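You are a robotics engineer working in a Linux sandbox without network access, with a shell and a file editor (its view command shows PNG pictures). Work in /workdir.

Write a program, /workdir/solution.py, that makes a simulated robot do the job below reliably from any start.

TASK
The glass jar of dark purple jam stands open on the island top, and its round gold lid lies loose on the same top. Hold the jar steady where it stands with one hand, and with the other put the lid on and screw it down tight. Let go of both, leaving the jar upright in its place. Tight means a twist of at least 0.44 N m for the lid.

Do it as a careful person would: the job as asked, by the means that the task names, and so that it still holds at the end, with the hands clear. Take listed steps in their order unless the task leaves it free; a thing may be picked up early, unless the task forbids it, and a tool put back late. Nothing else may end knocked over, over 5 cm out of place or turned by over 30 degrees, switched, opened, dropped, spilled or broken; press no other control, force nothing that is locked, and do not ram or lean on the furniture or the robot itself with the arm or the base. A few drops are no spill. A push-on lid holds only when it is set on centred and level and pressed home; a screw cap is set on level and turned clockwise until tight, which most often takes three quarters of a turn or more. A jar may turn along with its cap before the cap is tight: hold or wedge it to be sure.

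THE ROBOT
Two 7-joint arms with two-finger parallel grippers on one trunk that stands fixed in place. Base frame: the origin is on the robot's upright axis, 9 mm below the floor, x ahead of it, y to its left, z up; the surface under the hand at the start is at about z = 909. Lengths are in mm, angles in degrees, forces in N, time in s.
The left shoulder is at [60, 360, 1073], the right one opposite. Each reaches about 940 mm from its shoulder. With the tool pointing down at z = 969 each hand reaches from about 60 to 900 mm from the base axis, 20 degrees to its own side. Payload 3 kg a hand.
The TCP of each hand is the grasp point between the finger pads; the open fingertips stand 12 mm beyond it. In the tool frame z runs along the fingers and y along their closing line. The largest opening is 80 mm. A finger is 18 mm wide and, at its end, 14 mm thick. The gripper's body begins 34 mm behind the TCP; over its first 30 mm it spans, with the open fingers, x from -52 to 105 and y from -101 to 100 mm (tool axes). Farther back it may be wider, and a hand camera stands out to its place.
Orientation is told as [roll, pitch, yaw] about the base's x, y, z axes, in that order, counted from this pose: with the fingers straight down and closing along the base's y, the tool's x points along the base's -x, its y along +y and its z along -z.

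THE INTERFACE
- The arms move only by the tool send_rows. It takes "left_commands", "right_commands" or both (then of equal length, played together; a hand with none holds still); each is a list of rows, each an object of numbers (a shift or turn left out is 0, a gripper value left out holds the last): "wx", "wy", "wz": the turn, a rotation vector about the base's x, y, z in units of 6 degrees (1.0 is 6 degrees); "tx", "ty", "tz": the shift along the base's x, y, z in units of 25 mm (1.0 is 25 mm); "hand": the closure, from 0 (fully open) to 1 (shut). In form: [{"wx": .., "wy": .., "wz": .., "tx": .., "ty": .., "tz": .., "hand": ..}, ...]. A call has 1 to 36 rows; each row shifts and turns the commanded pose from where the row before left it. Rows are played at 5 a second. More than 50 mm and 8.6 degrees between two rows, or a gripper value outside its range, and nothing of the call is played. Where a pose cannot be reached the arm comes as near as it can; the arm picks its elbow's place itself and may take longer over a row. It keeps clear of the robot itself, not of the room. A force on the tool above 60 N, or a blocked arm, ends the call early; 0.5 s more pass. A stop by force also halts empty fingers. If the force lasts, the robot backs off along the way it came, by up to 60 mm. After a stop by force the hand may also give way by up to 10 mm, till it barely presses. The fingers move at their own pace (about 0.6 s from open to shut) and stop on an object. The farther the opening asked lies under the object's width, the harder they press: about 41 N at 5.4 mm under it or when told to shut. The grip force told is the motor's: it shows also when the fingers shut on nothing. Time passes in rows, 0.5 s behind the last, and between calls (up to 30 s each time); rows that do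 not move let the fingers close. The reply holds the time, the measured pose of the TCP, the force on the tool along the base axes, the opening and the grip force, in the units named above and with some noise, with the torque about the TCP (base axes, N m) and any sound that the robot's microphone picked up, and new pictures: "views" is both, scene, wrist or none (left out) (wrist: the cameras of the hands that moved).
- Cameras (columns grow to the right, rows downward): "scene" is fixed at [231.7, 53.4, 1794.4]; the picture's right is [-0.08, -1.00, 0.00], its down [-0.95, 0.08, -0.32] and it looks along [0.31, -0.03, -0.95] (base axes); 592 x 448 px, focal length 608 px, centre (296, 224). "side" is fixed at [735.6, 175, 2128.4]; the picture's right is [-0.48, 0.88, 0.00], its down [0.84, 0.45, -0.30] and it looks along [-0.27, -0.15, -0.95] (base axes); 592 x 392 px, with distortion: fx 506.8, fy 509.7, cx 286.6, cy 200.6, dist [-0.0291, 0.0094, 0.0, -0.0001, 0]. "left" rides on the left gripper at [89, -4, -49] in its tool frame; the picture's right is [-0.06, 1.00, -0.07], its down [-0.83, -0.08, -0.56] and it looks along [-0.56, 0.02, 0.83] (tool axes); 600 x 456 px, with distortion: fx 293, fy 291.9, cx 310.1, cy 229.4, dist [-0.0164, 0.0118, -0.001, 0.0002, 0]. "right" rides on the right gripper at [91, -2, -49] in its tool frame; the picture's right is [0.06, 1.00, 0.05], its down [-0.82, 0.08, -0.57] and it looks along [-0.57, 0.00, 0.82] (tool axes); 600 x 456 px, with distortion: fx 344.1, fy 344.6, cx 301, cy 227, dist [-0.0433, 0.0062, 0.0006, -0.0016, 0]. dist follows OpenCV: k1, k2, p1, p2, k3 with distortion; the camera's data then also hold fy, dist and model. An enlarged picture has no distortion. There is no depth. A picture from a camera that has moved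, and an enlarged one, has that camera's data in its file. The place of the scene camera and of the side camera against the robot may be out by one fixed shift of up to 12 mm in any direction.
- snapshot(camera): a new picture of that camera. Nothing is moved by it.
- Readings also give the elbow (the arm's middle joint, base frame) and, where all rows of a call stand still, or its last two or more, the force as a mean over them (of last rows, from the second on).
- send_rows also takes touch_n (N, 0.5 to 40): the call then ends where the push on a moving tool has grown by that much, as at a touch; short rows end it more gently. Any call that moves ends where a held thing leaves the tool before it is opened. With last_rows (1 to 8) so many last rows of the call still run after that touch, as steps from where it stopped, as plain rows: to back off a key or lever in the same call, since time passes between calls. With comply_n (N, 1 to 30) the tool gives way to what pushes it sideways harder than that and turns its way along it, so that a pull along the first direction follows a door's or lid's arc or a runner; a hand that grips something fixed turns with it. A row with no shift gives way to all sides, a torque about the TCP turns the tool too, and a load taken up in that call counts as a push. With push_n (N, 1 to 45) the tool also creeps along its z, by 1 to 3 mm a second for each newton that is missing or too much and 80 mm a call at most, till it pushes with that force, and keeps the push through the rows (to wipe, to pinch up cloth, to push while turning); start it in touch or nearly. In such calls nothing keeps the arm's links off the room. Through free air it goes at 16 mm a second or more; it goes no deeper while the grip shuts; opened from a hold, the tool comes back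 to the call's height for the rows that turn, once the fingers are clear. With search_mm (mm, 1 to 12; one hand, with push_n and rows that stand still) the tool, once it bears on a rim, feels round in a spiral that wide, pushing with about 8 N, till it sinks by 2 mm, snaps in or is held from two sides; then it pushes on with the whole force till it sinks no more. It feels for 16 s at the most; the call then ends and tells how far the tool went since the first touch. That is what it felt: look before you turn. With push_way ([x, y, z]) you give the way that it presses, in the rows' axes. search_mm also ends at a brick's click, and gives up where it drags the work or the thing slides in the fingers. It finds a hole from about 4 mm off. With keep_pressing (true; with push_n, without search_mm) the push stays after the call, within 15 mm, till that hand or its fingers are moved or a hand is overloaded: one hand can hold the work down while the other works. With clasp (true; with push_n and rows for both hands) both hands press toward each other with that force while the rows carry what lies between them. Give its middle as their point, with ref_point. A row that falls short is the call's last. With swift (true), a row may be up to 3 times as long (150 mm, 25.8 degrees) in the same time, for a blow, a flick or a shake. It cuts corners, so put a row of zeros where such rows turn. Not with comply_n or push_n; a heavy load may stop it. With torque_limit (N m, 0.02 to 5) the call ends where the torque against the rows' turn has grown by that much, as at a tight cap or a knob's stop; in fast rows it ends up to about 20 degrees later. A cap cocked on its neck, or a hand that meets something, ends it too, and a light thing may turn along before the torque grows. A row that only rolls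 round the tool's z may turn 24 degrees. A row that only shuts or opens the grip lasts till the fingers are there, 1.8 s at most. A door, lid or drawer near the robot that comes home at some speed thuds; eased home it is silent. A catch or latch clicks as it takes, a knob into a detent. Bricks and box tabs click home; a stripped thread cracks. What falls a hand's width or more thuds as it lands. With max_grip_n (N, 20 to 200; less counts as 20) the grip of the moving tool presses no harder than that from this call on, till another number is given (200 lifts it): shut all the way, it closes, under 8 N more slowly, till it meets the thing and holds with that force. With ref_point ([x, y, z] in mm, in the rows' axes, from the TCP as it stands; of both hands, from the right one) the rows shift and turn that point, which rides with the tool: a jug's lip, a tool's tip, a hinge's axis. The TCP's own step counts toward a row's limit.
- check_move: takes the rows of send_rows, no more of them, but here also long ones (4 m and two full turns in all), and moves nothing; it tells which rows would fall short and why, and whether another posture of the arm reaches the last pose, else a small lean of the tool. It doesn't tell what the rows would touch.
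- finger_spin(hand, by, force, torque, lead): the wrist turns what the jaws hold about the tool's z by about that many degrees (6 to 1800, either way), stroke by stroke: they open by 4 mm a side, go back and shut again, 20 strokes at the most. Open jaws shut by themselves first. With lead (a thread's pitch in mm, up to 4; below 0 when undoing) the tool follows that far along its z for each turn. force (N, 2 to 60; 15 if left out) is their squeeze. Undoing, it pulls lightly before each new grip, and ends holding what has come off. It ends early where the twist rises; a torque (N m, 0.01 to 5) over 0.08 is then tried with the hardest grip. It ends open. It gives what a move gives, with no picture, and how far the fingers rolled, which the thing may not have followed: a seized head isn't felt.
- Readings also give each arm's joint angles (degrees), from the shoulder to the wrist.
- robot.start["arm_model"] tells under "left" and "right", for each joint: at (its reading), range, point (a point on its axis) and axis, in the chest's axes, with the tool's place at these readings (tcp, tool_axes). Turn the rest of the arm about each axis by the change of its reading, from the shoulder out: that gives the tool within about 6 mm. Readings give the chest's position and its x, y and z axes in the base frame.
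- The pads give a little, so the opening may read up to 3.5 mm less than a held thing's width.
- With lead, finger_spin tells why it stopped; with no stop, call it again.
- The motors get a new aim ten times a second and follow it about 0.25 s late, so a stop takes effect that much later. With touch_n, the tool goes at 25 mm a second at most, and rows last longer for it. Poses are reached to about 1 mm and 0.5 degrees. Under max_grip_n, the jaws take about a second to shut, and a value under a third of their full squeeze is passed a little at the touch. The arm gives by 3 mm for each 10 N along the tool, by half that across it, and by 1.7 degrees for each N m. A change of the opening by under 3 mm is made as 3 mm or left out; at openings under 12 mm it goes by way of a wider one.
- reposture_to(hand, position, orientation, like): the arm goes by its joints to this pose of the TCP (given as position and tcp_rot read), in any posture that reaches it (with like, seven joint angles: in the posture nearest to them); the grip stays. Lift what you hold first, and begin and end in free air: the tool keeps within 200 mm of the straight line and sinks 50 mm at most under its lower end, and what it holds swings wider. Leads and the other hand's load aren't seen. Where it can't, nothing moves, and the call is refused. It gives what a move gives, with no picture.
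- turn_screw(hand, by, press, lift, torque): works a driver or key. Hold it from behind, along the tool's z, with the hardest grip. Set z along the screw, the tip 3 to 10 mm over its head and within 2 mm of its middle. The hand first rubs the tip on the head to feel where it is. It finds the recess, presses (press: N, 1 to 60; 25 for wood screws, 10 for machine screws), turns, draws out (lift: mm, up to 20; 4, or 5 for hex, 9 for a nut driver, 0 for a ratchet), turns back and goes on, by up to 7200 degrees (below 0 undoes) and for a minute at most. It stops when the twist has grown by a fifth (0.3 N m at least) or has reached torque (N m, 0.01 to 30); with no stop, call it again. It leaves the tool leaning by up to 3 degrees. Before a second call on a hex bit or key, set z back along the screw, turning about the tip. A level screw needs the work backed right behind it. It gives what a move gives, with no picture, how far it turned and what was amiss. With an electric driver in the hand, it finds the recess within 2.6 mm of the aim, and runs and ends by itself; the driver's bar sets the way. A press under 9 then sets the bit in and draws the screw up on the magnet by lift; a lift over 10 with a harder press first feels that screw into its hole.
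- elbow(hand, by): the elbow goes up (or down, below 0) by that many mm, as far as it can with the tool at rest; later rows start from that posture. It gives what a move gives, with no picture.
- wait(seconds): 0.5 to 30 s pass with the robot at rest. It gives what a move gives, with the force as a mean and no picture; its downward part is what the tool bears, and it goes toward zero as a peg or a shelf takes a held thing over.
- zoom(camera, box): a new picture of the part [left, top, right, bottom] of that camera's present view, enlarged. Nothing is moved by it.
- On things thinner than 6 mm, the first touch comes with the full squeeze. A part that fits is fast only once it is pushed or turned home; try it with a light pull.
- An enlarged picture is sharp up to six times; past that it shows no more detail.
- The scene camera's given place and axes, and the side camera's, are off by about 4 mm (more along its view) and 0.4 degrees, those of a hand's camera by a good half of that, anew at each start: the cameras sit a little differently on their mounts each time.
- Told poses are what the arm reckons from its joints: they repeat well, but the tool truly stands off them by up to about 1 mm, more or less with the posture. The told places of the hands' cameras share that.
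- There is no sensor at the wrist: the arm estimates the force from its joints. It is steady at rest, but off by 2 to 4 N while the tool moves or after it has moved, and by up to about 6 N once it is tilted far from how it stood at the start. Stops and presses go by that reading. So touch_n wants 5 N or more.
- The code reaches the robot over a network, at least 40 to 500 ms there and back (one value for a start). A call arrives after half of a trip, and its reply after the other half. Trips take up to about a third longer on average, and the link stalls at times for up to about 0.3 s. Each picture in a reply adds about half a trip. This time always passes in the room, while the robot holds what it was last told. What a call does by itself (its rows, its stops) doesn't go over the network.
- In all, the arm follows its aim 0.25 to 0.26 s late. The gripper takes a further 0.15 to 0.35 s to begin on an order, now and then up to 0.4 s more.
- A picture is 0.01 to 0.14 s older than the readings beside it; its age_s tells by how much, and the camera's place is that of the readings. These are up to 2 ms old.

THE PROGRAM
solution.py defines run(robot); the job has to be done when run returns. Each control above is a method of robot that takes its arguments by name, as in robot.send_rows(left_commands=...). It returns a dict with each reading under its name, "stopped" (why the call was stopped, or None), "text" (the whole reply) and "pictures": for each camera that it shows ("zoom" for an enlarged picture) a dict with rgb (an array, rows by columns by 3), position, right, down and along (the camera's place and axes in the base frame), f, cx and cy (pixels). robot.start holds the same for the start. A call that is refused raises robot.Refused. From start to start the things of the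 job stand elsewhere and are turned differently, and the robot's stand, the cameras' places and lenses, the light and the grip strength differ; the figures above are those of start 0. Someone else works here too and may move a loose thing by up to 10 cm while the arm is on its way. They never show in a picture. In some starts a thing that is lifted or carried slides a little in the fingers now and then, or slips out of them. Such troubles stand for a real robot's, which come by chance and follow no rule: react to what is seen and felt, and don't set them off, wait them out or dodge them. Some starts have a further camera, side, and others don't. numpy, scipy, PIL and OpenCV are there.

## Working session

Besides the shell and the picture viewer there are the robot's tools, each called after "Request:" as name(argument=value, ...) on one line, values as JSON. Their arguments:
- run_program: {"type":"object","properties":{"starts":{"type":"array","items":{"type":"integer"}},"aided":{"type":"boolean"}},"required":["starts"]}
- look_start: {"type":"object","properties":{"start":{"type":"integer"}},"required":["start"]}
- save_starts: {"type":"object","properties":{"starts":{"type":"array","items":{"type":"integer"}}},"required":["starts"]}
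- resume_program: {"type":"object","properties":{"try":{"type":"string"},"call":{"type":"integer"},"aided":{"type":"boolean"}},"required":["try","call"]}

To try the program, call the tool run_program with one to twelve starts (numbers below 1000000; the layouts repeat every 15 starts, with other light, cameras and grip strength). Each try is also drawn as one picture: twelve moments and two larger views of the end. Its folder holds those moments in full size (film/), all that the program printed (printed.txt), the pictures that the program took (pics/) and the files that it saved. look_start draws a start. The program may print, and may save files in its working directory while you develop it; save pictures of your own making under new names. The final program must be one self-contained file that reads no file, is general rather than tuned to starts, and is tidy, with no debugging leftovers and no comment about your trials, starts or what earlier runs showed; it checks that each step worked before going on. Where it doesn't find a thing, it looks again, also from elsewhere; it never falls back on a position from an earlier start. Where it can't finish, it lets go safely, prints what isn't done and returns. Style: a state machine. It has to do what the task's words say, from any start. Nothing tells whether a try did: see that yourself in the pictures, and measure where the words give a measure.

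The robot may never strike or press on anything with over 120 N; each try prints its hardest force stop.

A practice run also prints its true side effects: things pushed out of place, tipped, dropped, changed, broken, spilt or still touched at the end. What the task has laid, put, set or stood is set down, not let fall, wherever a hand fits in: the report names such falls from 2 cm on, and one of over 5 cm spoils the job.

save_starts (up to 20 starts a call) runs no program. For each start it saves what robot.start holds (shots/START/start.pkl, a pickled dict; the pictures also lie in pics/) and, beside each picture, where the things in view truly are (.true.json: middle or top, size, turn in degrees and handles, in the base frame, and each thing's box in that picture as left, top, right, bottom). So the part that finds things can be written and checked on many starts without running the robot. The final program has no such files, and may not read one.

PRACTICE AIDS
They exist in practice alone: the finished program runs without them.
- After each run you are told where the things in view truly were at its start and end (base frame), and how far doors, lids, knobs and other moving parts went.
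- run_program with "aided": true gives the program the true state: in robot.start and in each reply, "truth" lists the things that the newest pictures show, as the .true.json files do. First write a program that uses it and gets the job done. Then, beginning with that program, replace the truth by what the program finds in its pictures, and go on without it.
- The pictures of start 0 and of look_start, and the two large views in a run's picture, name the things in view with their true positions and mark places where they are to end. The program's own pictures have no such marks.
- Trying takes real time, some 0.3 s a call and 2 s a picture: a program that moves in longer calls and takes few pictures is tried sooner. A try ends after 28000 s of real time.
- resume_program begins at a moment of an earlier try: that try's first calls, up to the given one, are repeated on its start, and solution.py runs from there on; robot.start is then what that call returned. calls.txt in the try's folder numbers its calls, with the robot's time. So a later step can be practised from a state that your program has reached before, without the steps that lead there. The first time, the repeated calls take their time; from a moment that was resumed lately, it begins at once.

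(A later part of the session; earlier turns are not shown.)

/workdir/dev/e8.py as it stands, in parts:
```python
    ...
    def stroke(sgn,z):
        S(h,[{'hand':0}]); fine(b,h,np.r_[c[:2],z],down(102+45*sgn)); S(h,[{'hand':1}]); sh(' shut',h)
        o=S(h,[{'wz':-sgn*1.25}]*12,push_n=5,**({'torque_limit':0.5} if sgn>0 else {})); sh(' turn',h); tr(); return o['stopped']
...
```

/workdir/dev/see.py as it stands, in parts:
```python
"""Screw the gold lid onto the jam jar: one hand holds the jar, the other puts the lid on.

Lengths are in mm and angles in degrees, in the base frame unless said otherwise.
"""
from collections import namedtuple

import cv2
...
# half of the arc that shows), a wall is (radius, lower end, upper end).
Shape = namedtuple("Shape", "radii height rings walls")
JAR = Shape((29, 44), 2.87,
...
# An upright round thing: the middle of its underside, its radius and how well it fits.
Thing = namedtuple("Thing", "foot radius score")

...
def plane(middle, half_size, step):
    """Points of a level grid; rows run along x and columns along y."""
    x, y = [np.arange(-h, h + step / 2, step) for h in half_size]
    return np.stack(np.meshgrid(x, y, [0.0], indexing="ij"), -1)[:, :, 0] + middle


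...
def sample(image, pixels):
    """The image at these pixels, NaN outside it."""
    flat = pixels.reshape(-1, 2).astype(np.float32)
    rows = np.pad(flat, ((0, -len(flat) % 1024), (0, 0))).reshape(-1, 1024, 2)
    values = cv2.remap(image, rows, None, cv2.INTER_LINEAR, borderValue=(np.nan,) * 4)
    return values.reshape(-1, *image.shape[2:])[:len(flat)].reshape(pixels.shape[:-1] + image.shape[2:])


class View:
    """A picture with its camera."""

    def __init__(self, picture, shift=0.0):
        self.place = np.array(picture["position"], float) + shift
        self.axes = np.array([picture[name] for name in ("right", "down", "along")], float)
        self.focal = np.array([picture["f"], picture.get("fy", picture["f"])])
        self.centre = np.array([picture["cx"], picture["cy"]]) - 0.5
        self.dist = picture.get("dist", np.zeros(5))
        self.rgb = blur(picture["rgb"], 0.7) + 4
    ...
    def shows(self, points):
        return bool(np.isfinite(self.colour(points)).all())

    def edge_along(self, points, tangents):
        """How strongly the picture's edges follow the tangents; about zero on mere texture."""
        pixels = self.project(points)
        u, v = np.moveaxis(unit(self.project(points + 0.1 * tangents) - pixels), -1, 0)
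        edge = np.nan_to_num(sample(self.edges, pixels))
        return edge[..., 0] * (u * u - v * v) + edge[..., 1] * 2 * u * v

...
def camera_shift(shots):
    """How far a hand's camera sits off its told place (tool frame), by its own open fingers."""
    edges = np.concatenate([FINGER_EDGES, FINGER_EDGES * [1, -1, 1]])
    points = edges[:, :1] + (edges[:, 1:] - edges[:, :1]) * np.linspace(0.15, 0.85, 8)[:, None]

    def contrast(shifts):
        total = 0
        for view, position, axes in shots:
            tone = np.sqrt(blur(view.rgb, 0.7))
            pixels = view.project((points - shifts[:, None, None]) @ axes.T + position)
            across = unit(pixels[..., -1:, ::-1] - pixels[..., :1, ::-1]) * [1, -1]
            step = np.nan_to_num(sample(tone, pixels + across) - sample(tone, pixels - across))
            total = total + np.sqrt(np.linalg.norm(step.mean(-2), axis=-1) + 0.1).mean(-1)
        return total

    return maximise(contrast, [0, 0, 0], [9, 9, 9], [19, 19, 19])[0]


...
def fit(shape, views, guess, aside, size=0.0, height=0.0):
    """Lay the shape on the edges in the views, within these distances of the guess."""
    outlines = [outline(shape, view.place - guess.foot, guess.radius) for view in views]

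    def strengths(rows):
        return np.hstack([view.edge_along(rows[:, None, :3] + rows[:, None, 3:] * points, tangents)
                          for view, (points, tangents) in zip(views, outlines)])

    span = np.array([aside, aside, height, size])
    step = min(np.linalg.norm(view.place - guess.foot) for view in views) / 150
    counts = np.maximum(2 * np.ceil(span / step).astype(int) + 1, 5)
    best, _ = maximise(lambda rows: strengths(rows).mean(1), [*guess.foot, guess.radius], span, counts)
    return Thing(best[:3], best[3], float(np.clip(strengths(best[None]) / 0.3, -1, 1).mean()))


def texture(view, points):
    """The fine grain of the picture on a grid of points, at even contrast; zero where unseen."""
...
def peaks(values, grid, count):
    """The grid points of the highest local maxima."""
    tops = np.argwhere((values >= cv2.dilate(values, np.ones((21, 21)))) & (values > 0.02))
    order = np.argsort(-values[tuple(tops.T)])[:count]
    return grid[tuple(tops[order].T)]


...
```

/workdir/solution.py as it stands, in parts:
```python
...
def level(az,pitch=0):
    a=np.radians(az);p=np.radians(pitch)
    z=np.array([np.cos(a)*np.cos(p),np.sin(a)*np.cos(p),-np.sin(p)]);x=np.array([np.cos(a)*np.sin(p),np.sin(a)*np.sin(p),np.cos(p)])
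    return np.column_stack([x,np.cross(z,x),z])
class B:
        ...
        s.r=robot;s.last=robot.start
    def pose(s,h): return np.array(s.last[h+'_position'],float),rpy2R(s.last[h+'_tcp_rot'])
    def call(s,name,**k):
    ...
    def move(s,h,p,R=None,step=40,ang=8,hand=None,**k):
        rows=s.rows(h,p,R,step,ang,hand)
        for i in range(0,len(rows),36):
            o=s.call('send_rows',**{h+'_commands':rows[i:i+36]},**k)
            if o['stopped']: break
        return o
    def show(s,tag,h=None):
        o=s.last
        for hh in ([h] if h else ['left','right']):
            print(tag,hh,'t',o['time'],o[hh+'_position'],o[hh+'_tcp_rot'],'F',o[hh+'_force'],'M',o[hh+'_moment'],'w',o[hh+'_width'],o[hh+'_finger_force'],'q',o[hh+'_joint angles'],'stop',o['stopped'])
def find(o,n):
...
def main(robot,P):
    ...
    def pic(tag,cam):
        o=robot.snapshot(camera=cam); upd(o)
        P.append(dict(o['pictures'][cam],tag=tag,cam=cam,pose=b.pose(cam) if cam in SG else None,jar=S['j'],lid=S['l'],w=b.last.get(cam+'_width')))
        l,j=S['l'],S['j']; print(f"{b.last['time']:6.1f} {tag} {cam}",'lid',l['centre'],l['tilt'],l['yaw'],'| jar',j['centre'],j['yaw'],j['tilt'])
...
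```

```bash
cd /workdir && cat > dev/sol.py <<'E'
"""Screw the gold lid onto the jam jar: one hand holds the jar, the other puts the lid on.

The job is a state machine (class Job). Both things are found in the pictures of the hands'
cameras by their round edges. Lengths are in mm, angles in degrees and twists in N m, in the
base frame unless said otherwise.
"""
from collections import Counter, namedtuple
from enum import Enum, auto

import cv2
import numpy as np
from scipy.spatial.transform import Rotation

UP = np.array([0.0, 0.0, 1.0])

# ---------------------------------------------------------------- the robot

SHOULDER = np.array([60.0, 360.0, 1073.0])      # the left one
PARK = np.array([350.0, 500.0, 1300.0])         # where the left hand is out of the way
ARM_LENGTH, WRIST_OFFSET, TOOL_LENGTH = 719.0, 88.0, 207.0
FULL_OPENING = 80.0
FINGERTIP = 12.3                                # beyond the TCP
FINGERS_DOWN = np.diag([-1.0, 1.0, -1.0])

# Opposite corners of boxes round the open fingers, palm, cable box, camera and wrist (tool frame).
HAND_BOXES = [((-10, 40, -34), (10, 56, 12)), ((-10, -56, -34), (10, -40, 12)),
              ((-31, -101, -100), (31, 101, -34)), ((-52, -18, -80), (-31, 18, -44)),
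              ((31, -20, -85), (109, 20, -47)), ((-50, -50, -140), (50, 50, -100))]

# Sharp edges of one fully open finger as its own camera sees them (tool frame).
FINGER_EDGES = np.array([
    [[9.9, 48.0, 8.3], [9.9, 48.0, -6.7]], [[10.9, 46.0, -7.6], [-8.1, 47.3, -6.5]],
    [[-8.1, 47.0, -6.15], [-8.1, 38.9, -5.95]], [[9.9, 37.0, 7.95], [9.9, 47.5, 8.15]],
    [[9.9, 52.9, 8.0], [9.9, 52.9, -6.7]], [[10.9, 53.4, -7.2], [10.9, 58.7, -15.2]]])

# ---------------------------------------------------------------- the things

# Proportions, in units of the thing's own radius, which lies within radii. A ring is (radius,
# height, half of the arc that shows), a wall is (radius, lower end, upper end).
Shape = namedtuple("Shape", "radii height rings walls")
JAR = Shape((28, 45), 2.87,
            [(0.738, 2.845, 180), (0.77, 2.70, 90), (0.786, 2.40, 90), (0.96, 2.04, 90),
             (0.99, 1.72, 90), (0.92, 1.655, 180), (1.01, 0.31, 90), (1.0, 0.18, 90)],
            [(1.0, 0.3, 1.9)])
LID = Shape((24, 39), 0.46,
            [(0.945, 0.452, 180), (0.752, 0.453, 180), (0.454, 0.437, 180), (0.975, 0.05, 90)], [])

# An upright round thing: the middle of its underside, its radius and how much of its outline shows.
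Thing = namedtuple("Thing", "foot radius score")

# ---------------------------------------------------------------- the job

TIGHT = 0.44            # the twist that the task asks for
TWIST_AIM = 0.9         # leaves room for the error of the arms' estimate
LEAST_TURN = 200        # a lid that binds sooner sits cocked
MOST_TURN = 800         # a lid that has not bound by then has missed the thread
PITCH = 4.0             # of the thread
HALF_STROKE = 45        # the lid hand clears the holding hand within this turn either way
MOST_SETBACKS = 7
SURVEY_SHIFTS = [(0, 0), (70, -130), (70, 130), (-70, -260), (-70, 260)]


class Trouble(Exception):
    """A step did not work; the message says what was seen or felt."""


# ---------------------------------------------------------------- geometry

def heading(angle):
    a = np.radians(angle)
    return np.stack([np.cos(a), np.sin(a), 0 * a], -1)


def azimuth(vector):
    return np.degrees(np.arctan2(vector[1], vector[0]))


def unit(vectors):
    return vectors / (np.linalg.norm(vectors, axis=-1, keepdims=True) + 1e-9)


def level_distance(a, b):
    return np.linalg.norm((a - b)[..., :2], axis=-1)


def at_height(point, z):
    return np.array([point[0], point[1], z])


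def turn_between(axes, to_axes):
    return Rotation.from_matrix(to_axes @ axes.T).as_rotvec(degrees=True)


def downward(yaw, lean=0.0):
    """Tool axes with the fingers down, leaning so that they point along the yaw a little."""
    return Rotation.from_euler("yz", [-lean, yaw], degrees=True).as_matrix() @ FINGERS_DOWN


def sideways(angle, dip=0.0):
    """Tool axes with the fingers pointing along that heading and the camera on top."""
    z = heading(angle) * np.cos(np.radians(dip)) - UP * np.sin(np.radians(dip))
    y = heading(angle - 90)
    return np.column_stack([np.cross(y, z), y, z])


def plane(middle, half_size, step):
    """Points of a level grid; rows run along x and columns along y."""
    x, y = [np.arange(-half, half + step / 2, step) for half in half_size]
    return np.stack(np.meshgrid(x, y, [0.0], indexing="ij"), -1)[:, :, 0] + middle


def hand_clearance(position, axes, jar):
    """The gap between the jar and an open hand that comes straight down to this pose."""
    cube = np.mgrid[0:1:9j, 0:1:9j, 0:1:9j].reshape(3, -1).T
    points = np.vstack([low + cube * np.subtract(high, low) for low, high in HAND_BOXES])
    points = points @ axes.T + position
    above = points[:, 2] - jar.foot[2] - JAR.height * jar.radius
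    return np.maximum(level_distance(points, jar.foot) - jar.radius, above).min()


def maximise(score, start, span, counts, rounds=6):
    """Grid search within span of start, ever finer; score takes many parameter rows at once."""
    best, span = np.array(start, float), np.array(span, float)
    counts, low, high = np.where(span > 0, counts, 1), best - span, best + span
    for _ in range(rounds):
        grid = np.meshgrid(*[np.linspace(-1, 1, n) for n in counts], indexing="ij")
        grid = np.clip(best + span * np.stack(grid, -1).reshape(-1, len(best)), low, high)
        values = score(grid)
        best = grid[np.argmax(values)]
        span, counts = span * 2.4 / np.maximum(counts - 1, 4), np.minimum(counts, 5)
    return best, float(values.max())


# ---------------------------------------------------------------- seeing

def blur(image, sigma):
    return cv2.GaussianBlur(image.astype(np.float32), (0, 0), sigma)


def sample(image, pixels):
    """The image at these pixels, NaN outside it."""
    flat = pixels.reshape(-1, 2).astype(np.float32)
    rows = np.pad(flat, ((0, -len(flat) % 1024), (0, 0))).reshape(-1, 1024, 2)
    values = cv2.remap(image, rows, None, cv2.INTER_LINEAR, borderValue=(np.nan,) * 4)
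    return values.reshape(-1, image.shape[2])[:len(flat)].reshape(*pixels.shape[:-1], -1)


class View:
    """A picture with its camera."""

    def __init__(self, picture, shift=0.0):
        self.place = np.array(picture["position"], float) + shift
        self.axes = np.array([picture[name] for name in ("right", "down", "along")], float)
        self.focal = np.array([picture["f"], picture.get("fy", picture["f"])])
        self.centre = np.array([picture["cx"], picture["cy"]]) - 0.5
        self.dist = picture.get("dist", np.zeros(5))
        self.rgb = blur(picture["rgb"], 0.7) + 4
        dx, dy = [cv2.Sobel(np.sqrt(self.rgb), -1, *order) / 8 for order in ((1, 0), (0, 1))]
        xx, yy, xy = (dx * dx).sum(2), (dy * dy).sum(2), (dx * dy).sum(2)
        # The direction of the edge at each pixel as a doubled angle, with its strength evened out.
        self.edges = blur(np.dstack([yy - xx, -2 * xy]) / (xx + yy + 0.05)[..., None] ** 0.75, 0.8)

    def project(self, points):
        local = (points - self.place) @ self.axes.T
        x, y = [np.clip(local[..., i] / np.maximum(local[..., 2], 1e-3), -2, 2) for i in (0, 1)]
        r2 = np.minimum(x * x + y * y, 3)
        k1, k2, p1, p2, k3 = self.dist
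        gain = 1 + r2 * (k1 + r2 * (k2 + r2 * k3)) + 2 * p1 * y + 2 * p2 * x
        return np.stack([x * gain + p2 * r2, y * gain + p1 * r2], -1) * self.focal + self.centre

    def colour(self, points):
        return sample(self.rgb, self.project(points))

    def edge_along(self, points, tangents):
        """How strongly the picture's edges follow the tangents; about zero on mere texture."""
        pixels = self.project(points)
        u, v = np.moveaxis(unit(self.project(points + 0.1 * tangents) - pixels), -1, 0)
        edge = np.nan_to_num(sample(self.edges, pixels))
        return edge[..., 0] * (u * u - v * v) + edge[..., 1] * 2 * u * v

    def ignore(self, points):
        """Blank the edges within the hull of these points."""
        mask = np.zeros(self.rgb.shape[:2], np.uint8)
        cv2.fillConvexPoly(mask, cv2.convexHull(self.project(points).astype(np.int32)), 1)
        self.edges[mask > 0] = 0


def camera_shift(shots):
    """How far a hand's camera sits off its told place (tool frame), by its own open fingers."""
    edges = np.concatenate([FINGER_EDGES, FINGER_EDGES * [1, -1, 1]])
    points = edges[:, :1] + (edges[:, 1:] - edges[:, :1]) * np.linspace(0.15, 0.85, 8)[:, None]

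    def contrast(shifts):
        total = 0
        for view, position, axes in shots:
            tone = np.sqrt(blur(view.rgb, 0.7))
            pixels = view.project((points - shifts[:, None, None]) @ axes.T + position)
            across = unit(pixels[..., -1:, ::-1] - pixels[..., :1, ::-1]) * [1, -1]
            step = np.nan_to_num(sample(tone, pixels + across) - sample(tone, pixels - across))
            total = total + np.sqrt(np.linalg.norm(step.mean(-2), axis=-1) + 0.1).mean(-1)
        return total

    return maximise(contrast, [0, 0, 0], [9, 9, 9], 19)[0]


def grain(view, grid):
    """The fine grain of the picture on a grid, at even contrast; zero where it is out of view."""
    grey = np.log(view.colour(grid).sum(-1))
    seen = np.isfinite(grey)
    grey = np.nan_to_num(grey)
    fine = (grey - blur(grey, 3) / (blur(seen, 3) + 1e-6)) * seen
    return fine / np.sqrt(blur(fine * fine, 4) + 1e-5)


def agreement(pair, grid):
    """Where two cameras side by side see the same grain, allowing for a small error in their aim."""
    first, second = [grain(view, grid) for view in pair]
    return max((first * np.roll(second, rows, 0) for rows in range(-2, 3)), key=np.mean)


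def top_height(pair, middle):
    """The height at which the island top's grain agrees in both views, or None."""
    grid = plane(at_height(middle, 0), (240, 330), 3)
    best, value = maximise(lambda rows: np.array([agreement(pair, grid + z * UP).mean() for z in rows]),
                           [920], [180], 95, rounds=4)
    return best[0] if value > 0.15 else None


class Ground:
    """A map of the island top: the room on its bare parts, and where something may stand on it."""

    def __init__(self, pair, middle):
        step = 3
        self.grid = plane(middle, (330, 700), step)
        agree = agreement(pair, self.grid)
        _, labels, stats, _ = cv2.connectedComponentsWithStats(np.uint8(blur(agree, 3) > 0.3))
        bare = np.uint8(labels == 1 + np.argmax(stats[1:, cv2.CC_STAT_AREA]))
        top = cv2.fillConvexPoly(np.zeros_like(bare), cv2.convexHull(cv2.findNonZero(bare)), 1)
        self.room = cv2.distanceTransform(bare, cv2.DIST_L2, 5) * step
        self.clutter = np.where(agree == 0, 0.2, top > bare)


def outline(shape, to_camera, radius):
    """Points (for a radius of 1) and tangents of the shape's edges that show from that side."""
    side = azimuth(to_camera)
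    points, tangents = [], []
    for r, z, arc in shape.rings:
        angles = side + np.arange(5 - arc, arc, 10.0)
        points.append(r * heading(angles) + z * UP)
        tangents.append(heading(angles + 90))
    for r, low, high in shape.walls:
        graze = np.degrees(np.arccos(r * radius / max(np.hypot(*to_camera[:2]), r * radius)))
        for angle in (side - graze, side + graze):
            points.append(r * heading(angle) + np.linspace(low, high, 16)[:, None] * UP)
            tangents.append(np.tile(UP, (16, 1)))
    return np.vstack(points), np.vstack(tangents)


def fit(shape, views, guess, aside, height=0.0, size=0.0):
    """Lay the shape on the edges in the views, within these distances of the guess."""
    outlines = [outline(shape, view.place - guess.foot, guess.radius) for view in views]

    def strengths(rows):
        return np.hstack([view.edge_along(rows[:, None, :3] + rows[:, None, 3:] * points, tangents)
                          for view, (points, tangents) in zip(views, outlines)])

    def score(rows):
        parts = np.array_split(rows, 1 + len(rows) // 1000)
        return np.concatenate([strengths(part).mean(1) for part in parts])

    span = np.array([aside, aside, height, size])
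    step = np.mean([np.linalg.norm(view.place - guess.foot) for view in views]) / 150
    counts = np.maximum(2 * np.ceil(span / step).astype(int) + 1, 5)
    best, _ = maximise(score, [*guess.foot, guess.radius], span, counts)
    return Thing(best[:3], best[3], float(np.clip(strengths(best[None]) / 0.3, -1, 1).mean()))


def fit_any_size(shape, view, foot, aside):
    low, high = shape.radii
    return fit(shape, [view], Thing(foot, (low + high) / 2, 0), aside, size=(high - low) / 2)


def peaks(values, grid, count):
    """The grid points of the highest local maxima."""
    tops = np.argwhere((values >= cv2.dilate(values, np.ones((21, 21)))) & (values > 0.02))
    order = np.argsort(-values[tuple(tops.T)])[:count]
    return grid[tuple(tops[order].T)]


def likely_jars(view, grid):
    """Jars laid on the dark purple patches of one view, as the jam's surface or as its side."""
    red, green, blue = np.moveaxis(np.log(view.colour(grid + 60 * UP)), -1, 0)
    purple = red + blue - 2 * green
    jam = np.minimum(purple - np.nanmedian(purple), blue - green + 0.1)
    jam = np.clip(jam / 0.3, 0, 1) * (green < np.nanmedian(green))
    return [fit_any_size(JAR, view, foot + beyond * heading(azimuth(foot - view.place)), 18)
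            for foot in peaks(blur(np.nan_to_num(jam), 8), grid, 4) for beyond in (0, 32)]


def likely_lids(view, grid):
    """Lids laid on the round golden patches of one view."""
    top = grid + 14 * UP
    x, y = np.mgrid[-20:21, -20:21] * (grid[1, 0, 0] - grid[0, 0, 0])
    r2 = x * x + y * y + 1e-9
    ring = (r2 > 18 ** 2) & (r2 < 36 ** 2)
    rounds = sum(cv2.filter2D(view.edge_along(top, heading(angle)), -1, wave * ring / r2 / ring.sum())
                 for angle, wave in ((0, y * y - x * x), (45, -2 * x * y)))
    red, green, blue = np.moveaxis(np.nan_to_num(view.colour(top)), -1, 0)
    golden = blur((green > 1.2 * blue) & (red > 0.9 * green), 7) > 0.6
    return [fit_any_size(LID, view, foot, 9) for foot in peaks(rounds * golden, grid, 5)]


def confirmed(shape, guesses, views, least_score):
    """The guess on which two of the views agree best, or None."""
    found = []
    for guess in [guess for guess in guesses if guess.score > 0.4]:
        ranked = sorted(views, key=lambda view: -fit(shape, [view], guess, 8).score)
        thing = fit(shape, ranked[:2], guess, 8, height=8, size=3)
        if shape.radii[0] < thing.radius < shape.radii[1] and thing.score > least_score:
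            found.append(thing)
    return max(found, key=lambda thing: thing.score, default=None)


# ---------------------------------------------------------------- moving

def rows_for(shift, turn, count):
    """Equal rows that add up to this shift and this turn (a rotation vector)."""
    values = np.concatenate([np.divide(shift, 25), np.divide(turn, 6)]) / count
    return [dict(zip(("tx", "ty", "tz", "wx", "wy", "wz"), values.tolist()))] * count


class Arms:
    """The robot with its two hands and its newest readings."""

    def __init__(self, robot):
        self.robot, self.readings = robot, robot.start
        self.hands = Hand(self, "left", 1), Hand(self, "right", -1)

    def send(self, rows, **options):
        """Play each hand's rows and tell why the call stopped early, if it did."""
        commands = {hand.name + "_commands": own for hand, own in rows.items()}
        try:
            self.readings = self.robot.send_rows(**commands, **options)
        except self.robot.Refused as refusal:
            raise Trouble(f"a move was refused ({refusal})") from refusal
        for hand in self.hands:
            if hand.holds and not hand.pinches():
                thing, hand.holds = hand.holds, None
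                raise Trouble(f"the {thing} left the {hand.name} hand")
        return self.readings["stopped"]

    def go(self, poses, step=35.0, within=3.0):
        """Take hands straight to their poses, by step a row, and correct what is left over."""
        for attempt in range(4):
            ways = {hand: (position - hand.position, turn_between(hand.axes, axes))
                    for hand, (position, axes) in poses.items()}
            far, turned = np.linalg.norm(list(ways.values()), axis=-1).max(0)
            if attempt == 3 or (far < within and turned < max(within, 0.5)):
                break
            count = min(int(max(far / step, turned / 8)) + 1, 35)
            stopped = self.send({hand: rows_for(*way, count) + [{}] for hand, way in ways.items()})
            if stopped:
                raise Trouble(f"a move was {stopped}")
        if far > 6 or turned > 4:
            raise Trouble(f"a hand stays {far:.0f} mm and {turned:.0f} degrees short of its pose")


class Hand:
    def __init__(self, arms, name, side):
        self.arms, self.name, self.side = arms, name, side
        self.shoulder, self.park = SHOULDER * [1, side, 1], PARK * [1, side, 1]
        self.holds = None
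        self.shots = [(View(arms.readings["pictures"][name]), self.position, self.axes)]
        self.camera_shift = None

    def reading(self, what):
        return np.array(self.arms.readings[f"{self.name}_{what}"], float)

    @property
    def position(self):
        return self.reading("position")

    @property
    def axes(self):
        return Rotation.from_euler("xyz", self.reading("tcp_rot"), degrees=True).as_matrix() @ FINGERS_DOWN

    @property
    def width(self):
        return float(self.reading("width"))

    def pinches(self):
        return self.width > 40 and self.reading("finger_force") > 8

    def bearing(self, point):
        return azimuth(point - self.shoulder)

    def spare_reach(self, positions, axes=FINGERS_DOWN):
        """How much the arm could still stretch with the tool at these positions."""
        wrist = positions - TOOL_LENGTH * axes[:, 2] - self.shoulder
        across = np.linalg.norm(np.cross(wrist, axes[:, 2]), axis=-1)
        return ARM_LENGTH - np.hypot(across - WRIST_OFFSET, wrist @ axes[:, 2])

    def within_reach(self, position, axes=FINGERS_DOWN):
        """The position, drawn in toward the shoulder as far as the arm needs."""
        inward = position - np.arange(0, 400, 5.0)[:, None] * heading(self.bearing(position))
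        return inward[np.argmax(self.spare_reach(inward, axes) > 10)]

    def look(self):
        picture = self.arms.robot.snapshot(camera=self.name)["pictures"][self.name]
        if self.camera_shift is None:
            self.camera_shift = camera_shift(self.shots + [(View(picture), self.position, self.axes)])
        return View(picture, self.axes @ self.camera_shift)

    def send(self, rows, **options):
        return self.arms.send({self: rows}, **options)

    def go(self, position, axes=None, **options):
        self.arms.go({self: (position, self.axes if axes is None else axes)}, **options)

    def rise_to(self, z):
        """Go up, leaving the work straight up and slowly."""
        if self.position[2] < z - 3:
            self.go(self.position + UP * min(20, z - self.position[2]), step=8)
            self.go(self.within_reach(at_height(self.position, z), self.axes), step=25)

    def feel(self, position, step=1.5, force=6.0):
        """Go slowly toward the position and tell whether the hand touched something on the way."""
        shift = position - self.position
        count = min(int(np.linalg.norm(shift) / step) + 1, 36)
        return bool(self.send(rows_for(shift, [0, 0, 0], count), touch_n=force))

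    def go_guarded(self, position):
        """Go where nothing should be in the way; one touch may be noise, a third is not."""
        if all(self.feel(position, step=4.0, force=7.0) for _ in range(3)):
            raise Trouble(f"something is in the way of the {self.name} hand")

    def open(self, width=FULL_OPENING):
        self.holds = None
        self.send([{"hand": max(0.0, 1 - width / FULL_OPENING)}])

    def grasp(self, thing, radius):
        """Shut on the thing and check that the fingers stand as far apart as it is wide."""
        self.send([{"hand": 1.0}])
        if not self.pinches():
            self.send([{}] * 3)
        if not self.pinches() or abs(self.width + 1.5 - 2 * radius) > 5:
            raise Trouble(f"the {self.name} hand shut to {self.width:.0f} mm where the {thing} should be")
        self.holds = thing


# ---------------------------------------------------------------- the state machine

class State(Enum):
    SURVEY = auto()
    PLAN = auto()
    SHIFT_LID = auto()
    TAKE_LID = auto()
    HOLD_JAR = auto()
    SEAT_LID = auto()
    SCREW = auto()
    TIGHTEN = auto()
    UNSCREW = auto()
    RELEASE = auto()
    RECOVER = auto()
    GIVE_UP = auto()
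    END = auto()


class Job:
    """Each state is the method of its name: it does its step, checks it and returns the next state."""

    def __init__(self, robot):
        self.arms = Arms(robot)
        self.capper, self.holder = self.arms.hands
        self.middle = np.mean([hand.position[1] for hand in self.arms.hands])
        self.jar = self.lid = self.ground = None
        self.approach = 0.0         # the heading along which the holder comes to the jar
        self.choice = None          # the plan in force
        self.failed = Counter()     # setbacks under each plan
        self.setbacks = []
        self.lid_in_hand = None     # from the TCP to the middle of the lid's underside (tool frame)
        self.seat = None            # where the TCP grips the lid while it lies loose on the neck
        self.turned = 0.0           # clockwise since then
        self.twist = 0.0

    def run(self):
        state = State.SURVEY
        while state is not State.END:
            try:
                state = getattr(self, state.name.lower())()
            except Trouble as trouble:
                print(f"{state.name}: {trouble}")
                self.setbacks.append(str(trouble))
                self.failed[self.choice] += 1
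                state = State.RECOVER if len(self.setbacks) <= MOST_SETBACKS else State.GIVE_UP

    @property
    def rim(self):
        return self.jar.foot + JAR.height * self.jar.radius * UP

    @property
    def clear_height(self):
        """A TCP at this height passes over the jar, with the lid too."""
        return self.rim[2] + 42

    def capper_axes(self, turn):
        """The lid hand's axes, that far anticlockwise from the middle of its stroke."""
        return downward(self.approach + 180 + turn)

    # ------------------------------------------------------------ states

    def survey(self):
        """Look down with both hands side by side, from one place after another, till both are found."""
        views, jar, lid, ground = [], None, None, None
        for ahead, aside in np.roll(SURVEY_SHIFTS, -(len(self.setbacks) // 2), 0):
            post = np.array([400.0 + ahead, np.clip(self.middle + aside, -250, 250), 1330.0])
            self.arms.go({hand: (post + [0, 150 * hand.side, 0], FINGERS_DOWN) for hand in self.arms.hands})
            pair = [hand.look() for hand in self.arms.hands]
            height = top_height(pair, post + [280, 0, 0])
            if height is None:
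                continue
            views += pair
            middle = np.array([640.0, post[1], height])
            grid = plane(middle, (310, 700), 2)
            if jar is None:
                jar = confirmed(JAR, [jar for view in pair for jar in likely_jars(view, grid)], views, 0.45)
                ground = Ground(pair, middle)
            if lid is None:
                lid = confirmed(LID, [lid for view in pair for lid in likely_lids(view, grid)], views, 0.68)
            if jar and lid:
                self.jar, self.lid, self.ground = jar, lid, ground
                self.middle = (jar.foot[1] + lid.foot[1]) / 2
                return State.PLAN
        raise Trouble(f"the {'lid' if jar else 'jar'} shows in none of the pictures")

    def plan(self):
        """Choose which hand does what, and the side from which the jar is held."""
        plans = []
        for capper, holder in (self.arms.hands, self.arms.hands[::-1]):
            spare = capper.spare_reach(self.rim + 35 * UP)
            if spare < 5:
                continue
            direct = self.grips([capper], leans=[0])
            for swing in (45, 30, 60):
                approach = holder.bearing(self.jar.foot) - holder.side * swing
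                cost = (max(0, 60 - spare) / 5 + 30 * (spare < 15) + 20 * (not direct) + abs(swing - 45) / 3
                        + 200 * self.clutter_toward(approach) + 30 * (self.failed[capper, swing] // 2))
                plans.append((cost, capper, holder, swing, approach, direct))
        if not plans:
            raise Trouble("neither hand reaches over the jar")
        _, self.capper, self.holder, swing, self.approach, direct = min(plans, key=lambda plan: plan[0])
        self.choice = self.capper, swing
        return State.TAKE_LID if direct else State.SHIFT_LID

    def shift_lid(self):
        """Lay the lid where the lid hand can take it from straight above."""
        grips = self.grips(self.arms.hands, leans=[0, 18, -45])
        if not grips:
            raise Trouble("neither hand can get at the lid")
        hand, axes = grips[0]
        grid = at_level(self.ground.grid, self.lid.foot[2])
        free = ((self.ground.room > 45) & (level_distance(grid, self.jar.foot) > 140)
                & (self.capper.spare_reach(grid + 50 * UP) > 30) & (hand.spare_reach(grid + 50 * UP, axes) > 20))
        if not free.any():
            raise Trouble("no free place for the lid is in view")
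        spot = grid[free][np.argmin(level_distance(grid[free], self.lid.foot))]
        self.pick_up(hand, axes)
        self.lay_down(hand, at_height(spot, self.lid.foot[2]), axes)
        hand.go(hand.park, FINGERS_DOWN)
        return State.SURVEY

    def take_lid(self):
        self.pick_up(*self.grips([self.capper], leans=[0])[0])
        self.stand_by()
        return State.HOLD_JAR

    def hold_jar(self):
        """Come in from the side, looking at the jar at each halt, and shut on its body."""
        holder, along, views = self.holder, heading(self.approach), []
        for back, above, dip in ((130, 130, 20), (80, 40, 0), (45, 0, 0)):
            position = self.hold_point() - back * along + above * UP
            if above:
                holder.go(position, sideways(self.approach, dip))
            else:
                holder.go_guarded(position)
            views.append(holder.look())
            seen = fit(JAR, views[-1:], self.jar, 18 if dip else 7, size=2)
            if seen.score < 0.5:
                raise Trouble("the jar is no longer where it was seen")
            self.jar = seen if dip else fit(JAR, views, seen, 4, height=2, size=1)
        holder.go(self.hold_point() - 30 * along, sideways(self.approach), step=10, within=0.5)
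        holder.go_guarded(self.hold_point())
        holder.grasp("jar", self.jar.radius)
        seen = fit(JAR, [holder.look()], self.jar, 8)
        if seen.score < 0.3 or (seen.foot - holder.position) @ along > 20:
            raise Trouble("the jar does not sit deep enough between the fingers")
        self.jar = seen
        return State.SEAT_LID

    def seat_lid(self):
        """Find the neck from two sides, feel the height of its rim and let the lid sink over it."""
        capper, views = self.capper, []
        for turn in (-HALF_STROKE, HALF_STROKE):
            capper.go(self.rim + 35 * UP, self.capper_axes(turn), step=20)
            views.append(capper.look())
            edge = capper.position + (self.lid.radius + 3) * heading(np.arange(0, 360, 10))
            views[-1].ignore(np.vstack([edge + 2 * UP, edge - 18 * UP]))
        seen = fit(JAR, views, self.jar, 5, height=2)
        if seen.score < 0.3:
            raise Trouble("the jar's neck does not show under the lid")
        self.jar, axes = seen, self.capper_axes(HALF_STROKE)
        on_rim = self.rim - axes @ self.lid_in_hand
        off_centre = on_rim + 7 * heading(self.approach - HALF_STROKE)
        capper.go(off_centre + 12 * UP, axes, step=6)
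        if not capper.feel(off_centre - 5 * UP, step=1.2):
            raise Trouble("the lid did not meet the jar's rim")
        rim_height = capper.position[2]
        capper.go(capper.position + 4 * UP, axes, within=2)
        capper.go(at_height(on_rim, rim_height + 3), axes, within=0.4)

        def sunk():
            return capper.position[2] < rim_height - 0.15 * self.jar.radius

        capper.feel(at_height(on_rim, rim_height - 14), step=1.2)
        if not sunk():
            capper.send([{}] * 6, push_n=8)
        if not sunk():
            capper.send([{}] * 3, push_n=8, search_mm=6)
        if not sunk():
            raise Trouble("the lid does not sink over the neck")
        seat = capper.position + capper.axes @ self.lid_in_hand
        self.seat, self.turned = at_height(seat, min(capper.position[2], self.rim[2] + 7)), 0.0
        return State.SCREW

    def screw(self):
        """One clockwise stroke; slower once the lid may come tight."""
        if self.turned > MOST_TURN:
            raise Trouble("the lid turns without getting tight")
        self.regrip(HALF_STROKE)
        if not self.turn(84 if self.turned < LEAST_TURN else 60):
            return State.SCREW
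        if self.turned >= LEAST_TURN:
            return State.TIGHTEN
        if self.turn(10):
            raise Trouble(f"the lid binds after only {self.turned:.0f} degrees")
        return State.SCREW

    def tighten(self):
        """Turn on in small steps, reading the twist at both hands, till it is well past tight."""
        start = self.turned
        for turn in (HALF_STROKE - 10, 20, 5):
            self.regrip(turn)
            slack = self.felt_twist()
            for _ in range(12):
                before = self.capper.axes
                self.capper.send(rows_for([0, 0, 0], -1.5 * UP, 2) + [{}] * 3)
                self.turned -= turn_between(before, self.capper.axes)[2]
                self.twist = max(self.twist, self.felt_twist() - slack)
                if self.twist >= TWIST_AIM:
                    return State.RELEASE
            if self.twist < TIGHT:
                return State.SCREW
        return State.RELEASE

    def unscrew(self):
        """Take a lid that did not go on well off the neck again."""
        while self.turned > -20:
            self.regrip(-HALF_STROKE)
            self.capper.send(rows_for(UP * PITCH / 4, 90 * UP, 15))
            self.turned -= 90
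        self.regrip(0)
        if self.capper.feel(self.seat + 15 * UP, force=12):
            self.turned = 45
            raise Trouble("the lid does not come off the neck")
        self.seat, self.lid_in_hand = None, self.lid_in_hand * UP
        self.capper.rise_to(self.clear_height)
        return State.SEAT_LID

    def release(self):
        """Let go of both and look at the result."""
        self.capper.open()
        self.capper.rise_to(self.clear_height)
        lid = fit(LID, [self.capper.look()], self.lid._replace(foot=self.rim - 0.3 * self.jar.radius * UP), 5, height=3)
        self.leave_jar()
        jar = fit(JAR, [self.holder.look()], self.jar, 10)
        self.withdraw()
        print(f"The lid went on by {self.turned:.0f} degrees, to a twist of about {self.twist:.2f} N m.")
        if lid.score < 0.4 or jar.score < 0.35:
            print("Not confirmed: the last pictures do not show the jar upright with its lid level.")
        return State.END

    def recover(self):
        """Get back to where the job can begin again."""
        if self.seat is not None and self.holder.holds:
            return State.UNSCREW
        self.withdraw()
        return State.SURVEY

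    def give_up(self):
        for _ in range(3):
            try:
                self.withdraw()
                break
            except Trouble as trouble:
                print(f"GIVE_UP: {trouble}")
        print(f"Not done: the lid is not screwed down tight, because {self.setbacks[-1]}.")
        return State.END

    # ------------------------------------------------------------ choices

    def grips(self, hands, leans):
        """The ways (hand, axes) to take the lid where it lies, best first."""
        ways = []
        for hand in hands:
            for lean in leans:
                for swing in range(-150, 101, 10):
                    axes = downward(hand.bearing(self.lid.foot) + hand.side * swing, lean)
                    spare = hand.spare_reach(self.lid.foot + 50 * UP, axes)
                    gap = hand_clearance(self.lid.foot + FINGERTIP * UP, axes, self.jar)
                    if spare > 10 and gap > 8:
                        cost = abs(swing + 20) + 10 * max(0, 30 - gap) + 10 * abs(lean) + max(0, 60 - spare)
                        ways.append((cost, hand, axes))
        return [way[1:] for way in sorted(ways, key=lambda way: way[0])]

    def clutter_toward(self, approach):
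        """The share of the top under the holder's way in that is not known to be bare."""
        offsets = self.ground.grid - self.jar.foot
        back, aside = -offsets @ heading(approach), offsets @ heading(approach + 90)
        under = (back > 45) & (back < 320) & (np.abs(aside) < 115)
        others = (np.hypot(back, aside) > 110) & (level_distance(self.ground.grid, self.lid.foot) > 65)
        return (self.ground.clutter * others)[under].mean()

    def hold_point(self):
        """The holder's TCP at the jar: a wide jar is taken nearer to the fingertips."""
        short = np.interp(2 * self.jar.radius, [77, 80, 82], [10.5, 14, 18])
        return self.jar.foot + max(58, 1.72 * self.jar.radius) * UP - short * heading(self.approach)

    # ------------------------------------------------------------ moves

    def pick_up(self, hand, axes):
        """Come down over the lid, looking twice, feel for the top, shut and lift."""
        other = next(other for other in self.arms.hands if other is not hand)
        other.go(other.park, FINGERS_DOWN)
        hand.go(hand.within_reach(at_height(self.lid.foot, self.clear_height), axes), axes)
        views = [hand.look()]
        lid = fit(LID, views, self.lid, 16, size=3)
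        if lid.score > 0.5:
            hand.go_guarded(lid.foot + 55 * UP)
            views.append(hand.look())
            lid = fit(LID, views, lid, 8, height=14, size=2)
        if min(fit(LID, [view], lid, 1).score for view in views) < 0.5:
            raise Trouble("the lid is no longer where it was seen")
        lowest = FINGERTIP * abs(axes[2, 2]) + 9 * abs(axes[2, 0])
        grip = at_height(lid.foot - 6 * axes[:, 2], lid.foot[2] + lowest)
        hand.go(grip + 24 * UP, axes, step=10, within=1)
        if not hand.feel(grip - 8 * UP) or hand.position[2] > grip[2] + 6:
            raise Trouble("the fingertips did not come down on the top beside the lid")
        top = hand.position[2] - lowest
        self.lid = fit(LID, views, lid._replace(foot=at_height(lid.foot, top)), 4, height=1, size=1.5)
        self.jar = self.jar._replace(foot=at_height(self.jar.foot, top))
        hand.go(at_height(self.lid.foot - 6 * axes[:, 2], top + lowest + 1.5), axes, within=0.5)
        self.grip_axes, self.lid_in_hand = axes, (self.lid.foot - hand.position) @ axes * [1, 0, 1]
        hand.grasp("lid", self.lid.radius)
        hand.rise_to(self.clear_height)

    def lay_down(self, hand, spot, axes):
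        """Set the held lid down at the spot and leave it once the top bears it."""
        resting = spot - axes @ self.lid_in_hand
        hand.go(hand.within_reach(at_height(resting, self.clear_height), axes), axes, step=25)
        hand.go_guarded(resting + 15 * UP)
        if not hand.feel(resting - 8 * UP):
            raise Trouble("the lid did not meet the top")
        hand.open()
        hand.rise_to(self.clear_height)

    def stand_by(self):
        """Take the lid hand to the side of the jar away from the holder."""
        beside = at_height(self.jar.foot, self.clear_height) + 130 * heading(self.approach)
        self.capper.go(self.capper.within_reach(beside), self.capper_axes(-HALF_STROKE), step=25)

    def regrip(self, turn):
        """Let the lid lie free on the neck and take it again, level and centred."""
        self.capper.open(2 * self.lid.radius + 12)
        position = self.seat - UP * PITCH * np.clip(self.turned, 0, 300) / 360
        self.capper.go(position, self.capper_axes(turn), within=0.5)
        self.capper.grasp("lid", self.lid.radius)

    def turn(self, angle):
        """Turn the lid clockwise under a light push and tell whether it bound."""
        before = self.capper.axes
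        pace = 6 if self.turned < LEAST_TURN and angle > 20 else 2.5
        stopped = self.capper.send(rows_for([0, 0, 0], -angle * UP, round(angle / pace)), push_n=6, torque_limit=0.6)
        self.turned -= turn_between(before, self.capper.axes)[2]
        return bool(stopped)

    def felt_twist(self):
        """The lid hand and the holder feel the same twist, opposite ways round."""
        return float(self.capper.reading("moment")[2] - self.holder.reading("moment")[2]) / 2

    def leave_jar(self):
        """Open the holder and draw it back along its fingers."""
        along = heading(self.approach)
        self.holder.open()
        self.holder.go(self.holder.position - along * max(0, 90 - (self.jar.foot - self.holder.position) @ along), step=10)

    def withdraw(self):
        """From wherever they are, empty both hands without dropping anything and park them."""
        if self.jar is not None:
            for hand in self.arms.hands:
                if hand.holds is None or (hand is self.capper and self.seat is not None):
                    hand.open()
                if hand.axes[2, 2] < -0.6:
                    hand.rise_to(self.clear_height)
            if self.holder.axes[2, 2] >= -0.6:
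                self.leave_jar()
                self.stand_by()
                self.holder.go(self.hold_point() - 130 * heading(self.approach) + 130 * UP)
                self.holder.go(self.holder.park, FINGERS_DOWN)
        for hand in sorted(self.arms.hands, key=lambda hand: hand.holds is not None):
            if hand.holds:
                self.lay_down(hand, self.lid.foot, self.grip_axes)
            hand.go(hand.park, FINGERS_DOWN)


def at_level(points, z):
    return points * [1, 1, 0] + z * UP


def run(robot):
    Job(robot).run()
E
cat > dev/log.py <<'E'


# ---- development logging (not part of the final program)
import pickle as _pk, sys as _sys, traceback as _tb
def run(robot):
    L=open('log.txt','w'); PICS=[]; S={}
    def who():
        f=_sys._getframe(2); n=[]
        while f and f.f_code.co_name!='run':
            if f.f_code.co_name not in('send','<genexpr>','<listcomp>') and f.f_code.co_name not in n: n.append(f.f_code.co_name)
            f=f.f_back
        return '.'.join(n[::-1])
    def V(a,p=1): return '['+' '.join(f'{x:.{p}f}' for x in a)+']'
    class W:
        start=robot.start; Refused=robot.Refused
        def send_rows(s,**k):
            if 'HOOK' in globals(): HOOK(robot,S['job'],who(),k)
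            o=robot.send_rows(**k)
            ex=[l[:70] for l in o['text'].split('\n') if not l.startswith(('left','right','time','chest','head'))]
            for h,g in(('left','right'),('right','left')):
                if h+'_commands' in k: print(f"{o['time']:6.1f} {who()} {h[0].upper()} {V(o[h+'_position'])} {V(o[h+'_tcp_rot'])} F{V(o[h+'_force'],0)} Mz {o[h+'_moment'][2]} {o[g+'_moment'][2]} w{o[h+'_width']} {o[h+'_finger_force']:.0f}",*ex,file=L,flush=True)
            return o
        def snapshot(s,camera):
            o=robot.snapshot(camera=camera); T=o.get('truth') or []; T=T['things'] if isinstance(T,dict) else T
            T={t['name'][-3:]:t for t in T if t['name'] in('lid','blueberry jam jar')}
            h=[h for h in S['job'].arms.hands if h.name==camera][0]
            PICS.append(dict(o['pictures'][camera],cam=camera,tag=who(),pose=(h.position,h.axes),truth=T,shift=h.camera_shift))
            print('       pic',len(PICS)-1,camera,*[f"{k}{V(t['centre'],0)} tilt{t['tilt']} yaw{t['yaw']:.0f}" for k,t in T.items()],file=L,flush=True)
            return o
    f0=globals()['fit']
    def f1(shape,views,guess,aside,**k):
        t=f0(shape,views,guess,aside,**k); w=who()
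        if not w.startswith('survey'): print(f"       fit {w} {'JAR' if shape is JAR else 'LID'} n{len(views)} {V(t.foot)} r{t.radius:.1f} s{t.score:.2f}",file=L,flush=True)
        return t
    c0=globals()['confirmed']
    def c1(shape,*a):
        t=c0(shape,*a); print('       found','JAR' if shape is JAR else 'LID',t and f"{V(t.foot)} r{t.radius:.1f} s{t.score:.2f}",file=L,flush=True); return t
    globals().update(fit=f1,confirmed=c1)
    try:
        S['job']=Job(W())
        if 'SETUP' in globals(): SETUP(robot,S['job'])
        S['job'].run()
    finally:
        globals().update(fit=f0,confirmed=c0); _pk.dump(PICS,open('Q.pkl','wb')); L.close()
E
cat dev/sol.py dev/log.py > solution.py; python -c "import solution"
```

```text
(no output)
```

Request:
run_program(starts=[0,7,8,13])

```text
start 0: the program ran to its end; ended at 243 s after 129 calls; force stops 0; side effects: none; picture: runs/014_start0/film.png
truly, at the start (base frame, mm): blueberry jam jar middle [493.0, -34.0, 963.0], turned 61.0 degrees; felt pad middle [750.0, -286.0, 911.0], turned -76.0 degrees; lid middle [643.0, 129.0, 917.0], turned -34.0 degrees; felt pad middle [775.0, -263.0, 911.0], turned -2.0 degrees; felt pad backing card middle [782.0, -280.0, 910.0], turned -48.0 degrees; felt pad middle [773.0, -311.0, 911.0], turned -39.0 degrees; felt pad middle [797.0, -288.0, 911.0], turned 35.0 degrees; left island drawer middle [633.0, -63.0, 755.0], slid to 0.0 (shut 0.0, open 329.0)
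truly, at the end (base frame, mm): blueberry jam jar middle [494.0, -33.0, 963.0], turned 61.0 degrees
truly, parts that move: left island drawer slides from 0 (shut) to 329 (open) mm: 0 at the start, 0 to 0 on the way, 0 at the end
SEAT_LID: the lid did not meet the jar's rim
The lid went on by 274 degrees, to a twist of about 1.03 N m.

start 7: the program ran to its end; ended at 208 s after 112 calls; force stops 0; side effects: none; picture: runs/014_start7/film.png
truly, at the start (base frame, mm): blueberry jam jar middle [754.0, -110.0, 1011.0], turned 141.0 degrees; lid middle [663.0, 201.0, 962.0], turned -107.0 degrees; felt pad middle [766.0, -256.0, 957.0], turned -128.0 degrees; felt pad middle [792.0, -231.0, 957.0], turned -165.0 degrees; felt pad middle [790.0, -281.0, 957.0], turned -54.0 degrees; felt pad backing card middle [799.0, -264.0, 955.0], turned -137.0 degrees; felt pad middle [816.0, -256.0, 957.0], turned -91.0 degrees; bare wooden block middle [770.0, -443.0, 975.0], turned -155.0 degrees
truly, at the end (base frame, mm): blueberry jam jar middle [754.0, -110.0, 1011.0], turned 141.0 degrees
truly, parts that move: left island drawer slides from 0 (shut) to 351 (open) mm: 0 at the start, 0 to 0 on the way, 0 at the end
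The lid went on by 295 degrees, to a twist of about 1.13 N m.

start 8: the program ran to its end; ended at 167 s after 89 calls; force stops 0; side effects: none; picture: runs/014_start8/film.png
truly, at the start (base frame, mm): blueberry jam jar middle [700.0, -50.0, 1011.0], turned 148.0 degrees; lid middle [600.0, 191.0, 961.0], turned -62.0 degrees; felt pad middle [796.0, -221.0, 955.0], turned -101.0 degrees; felt pad middle [808.0, -187.0, 955.0], turned -138.0 degrees; bare wooden block middle [798.0, -329.0, 973.0], turned -56.0 degrees; felt pad middle [829.0, -233.0, 955.0], turned -27.0 degrees; felt pad backing card middle [829.0, -213.0, 953.0], turned -110.0 degrees; felt pad middle [841.0, -199.0, 955.0], turned -64.0 degrees
truly, at the end (base frame, mm): blueberry jam jar middle [701.0, -52.0, 1011.0], turned 148.0 degrees
truly, parts that move: left island drawer slides from 0 (shut) to 352 (open) mm: 0 at the start, 0 to 0 on the way, 0 at the end
The lid went on by 274 degrees, to a twist of about 1.12 N m.

start 13: the program ran to its end; ended at 183 s after 81 calls; force stops 0; side effects: none; picture: runs/014_start13/film.png
truly, at the start (base frame, mm): blueberry jam jar middle [649.0, -149.0, 898.0], turned 95.0 degrees; lid middle [614.0, 98.0, 857.0], turned -85.0 degrees
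truly, at the end (base frame, mm): blueberry jam jar middle [649.0, -149.0, 898.0], turned 95.0 degrees
truly, parts that move: left island drawer slides from 0 (shut) to 313 (open) mm: 0 at the start, 0 to 0 on the way, 0 at the end
The lid went on by 273 degrees, to a twist of about 0.93 N m.
```

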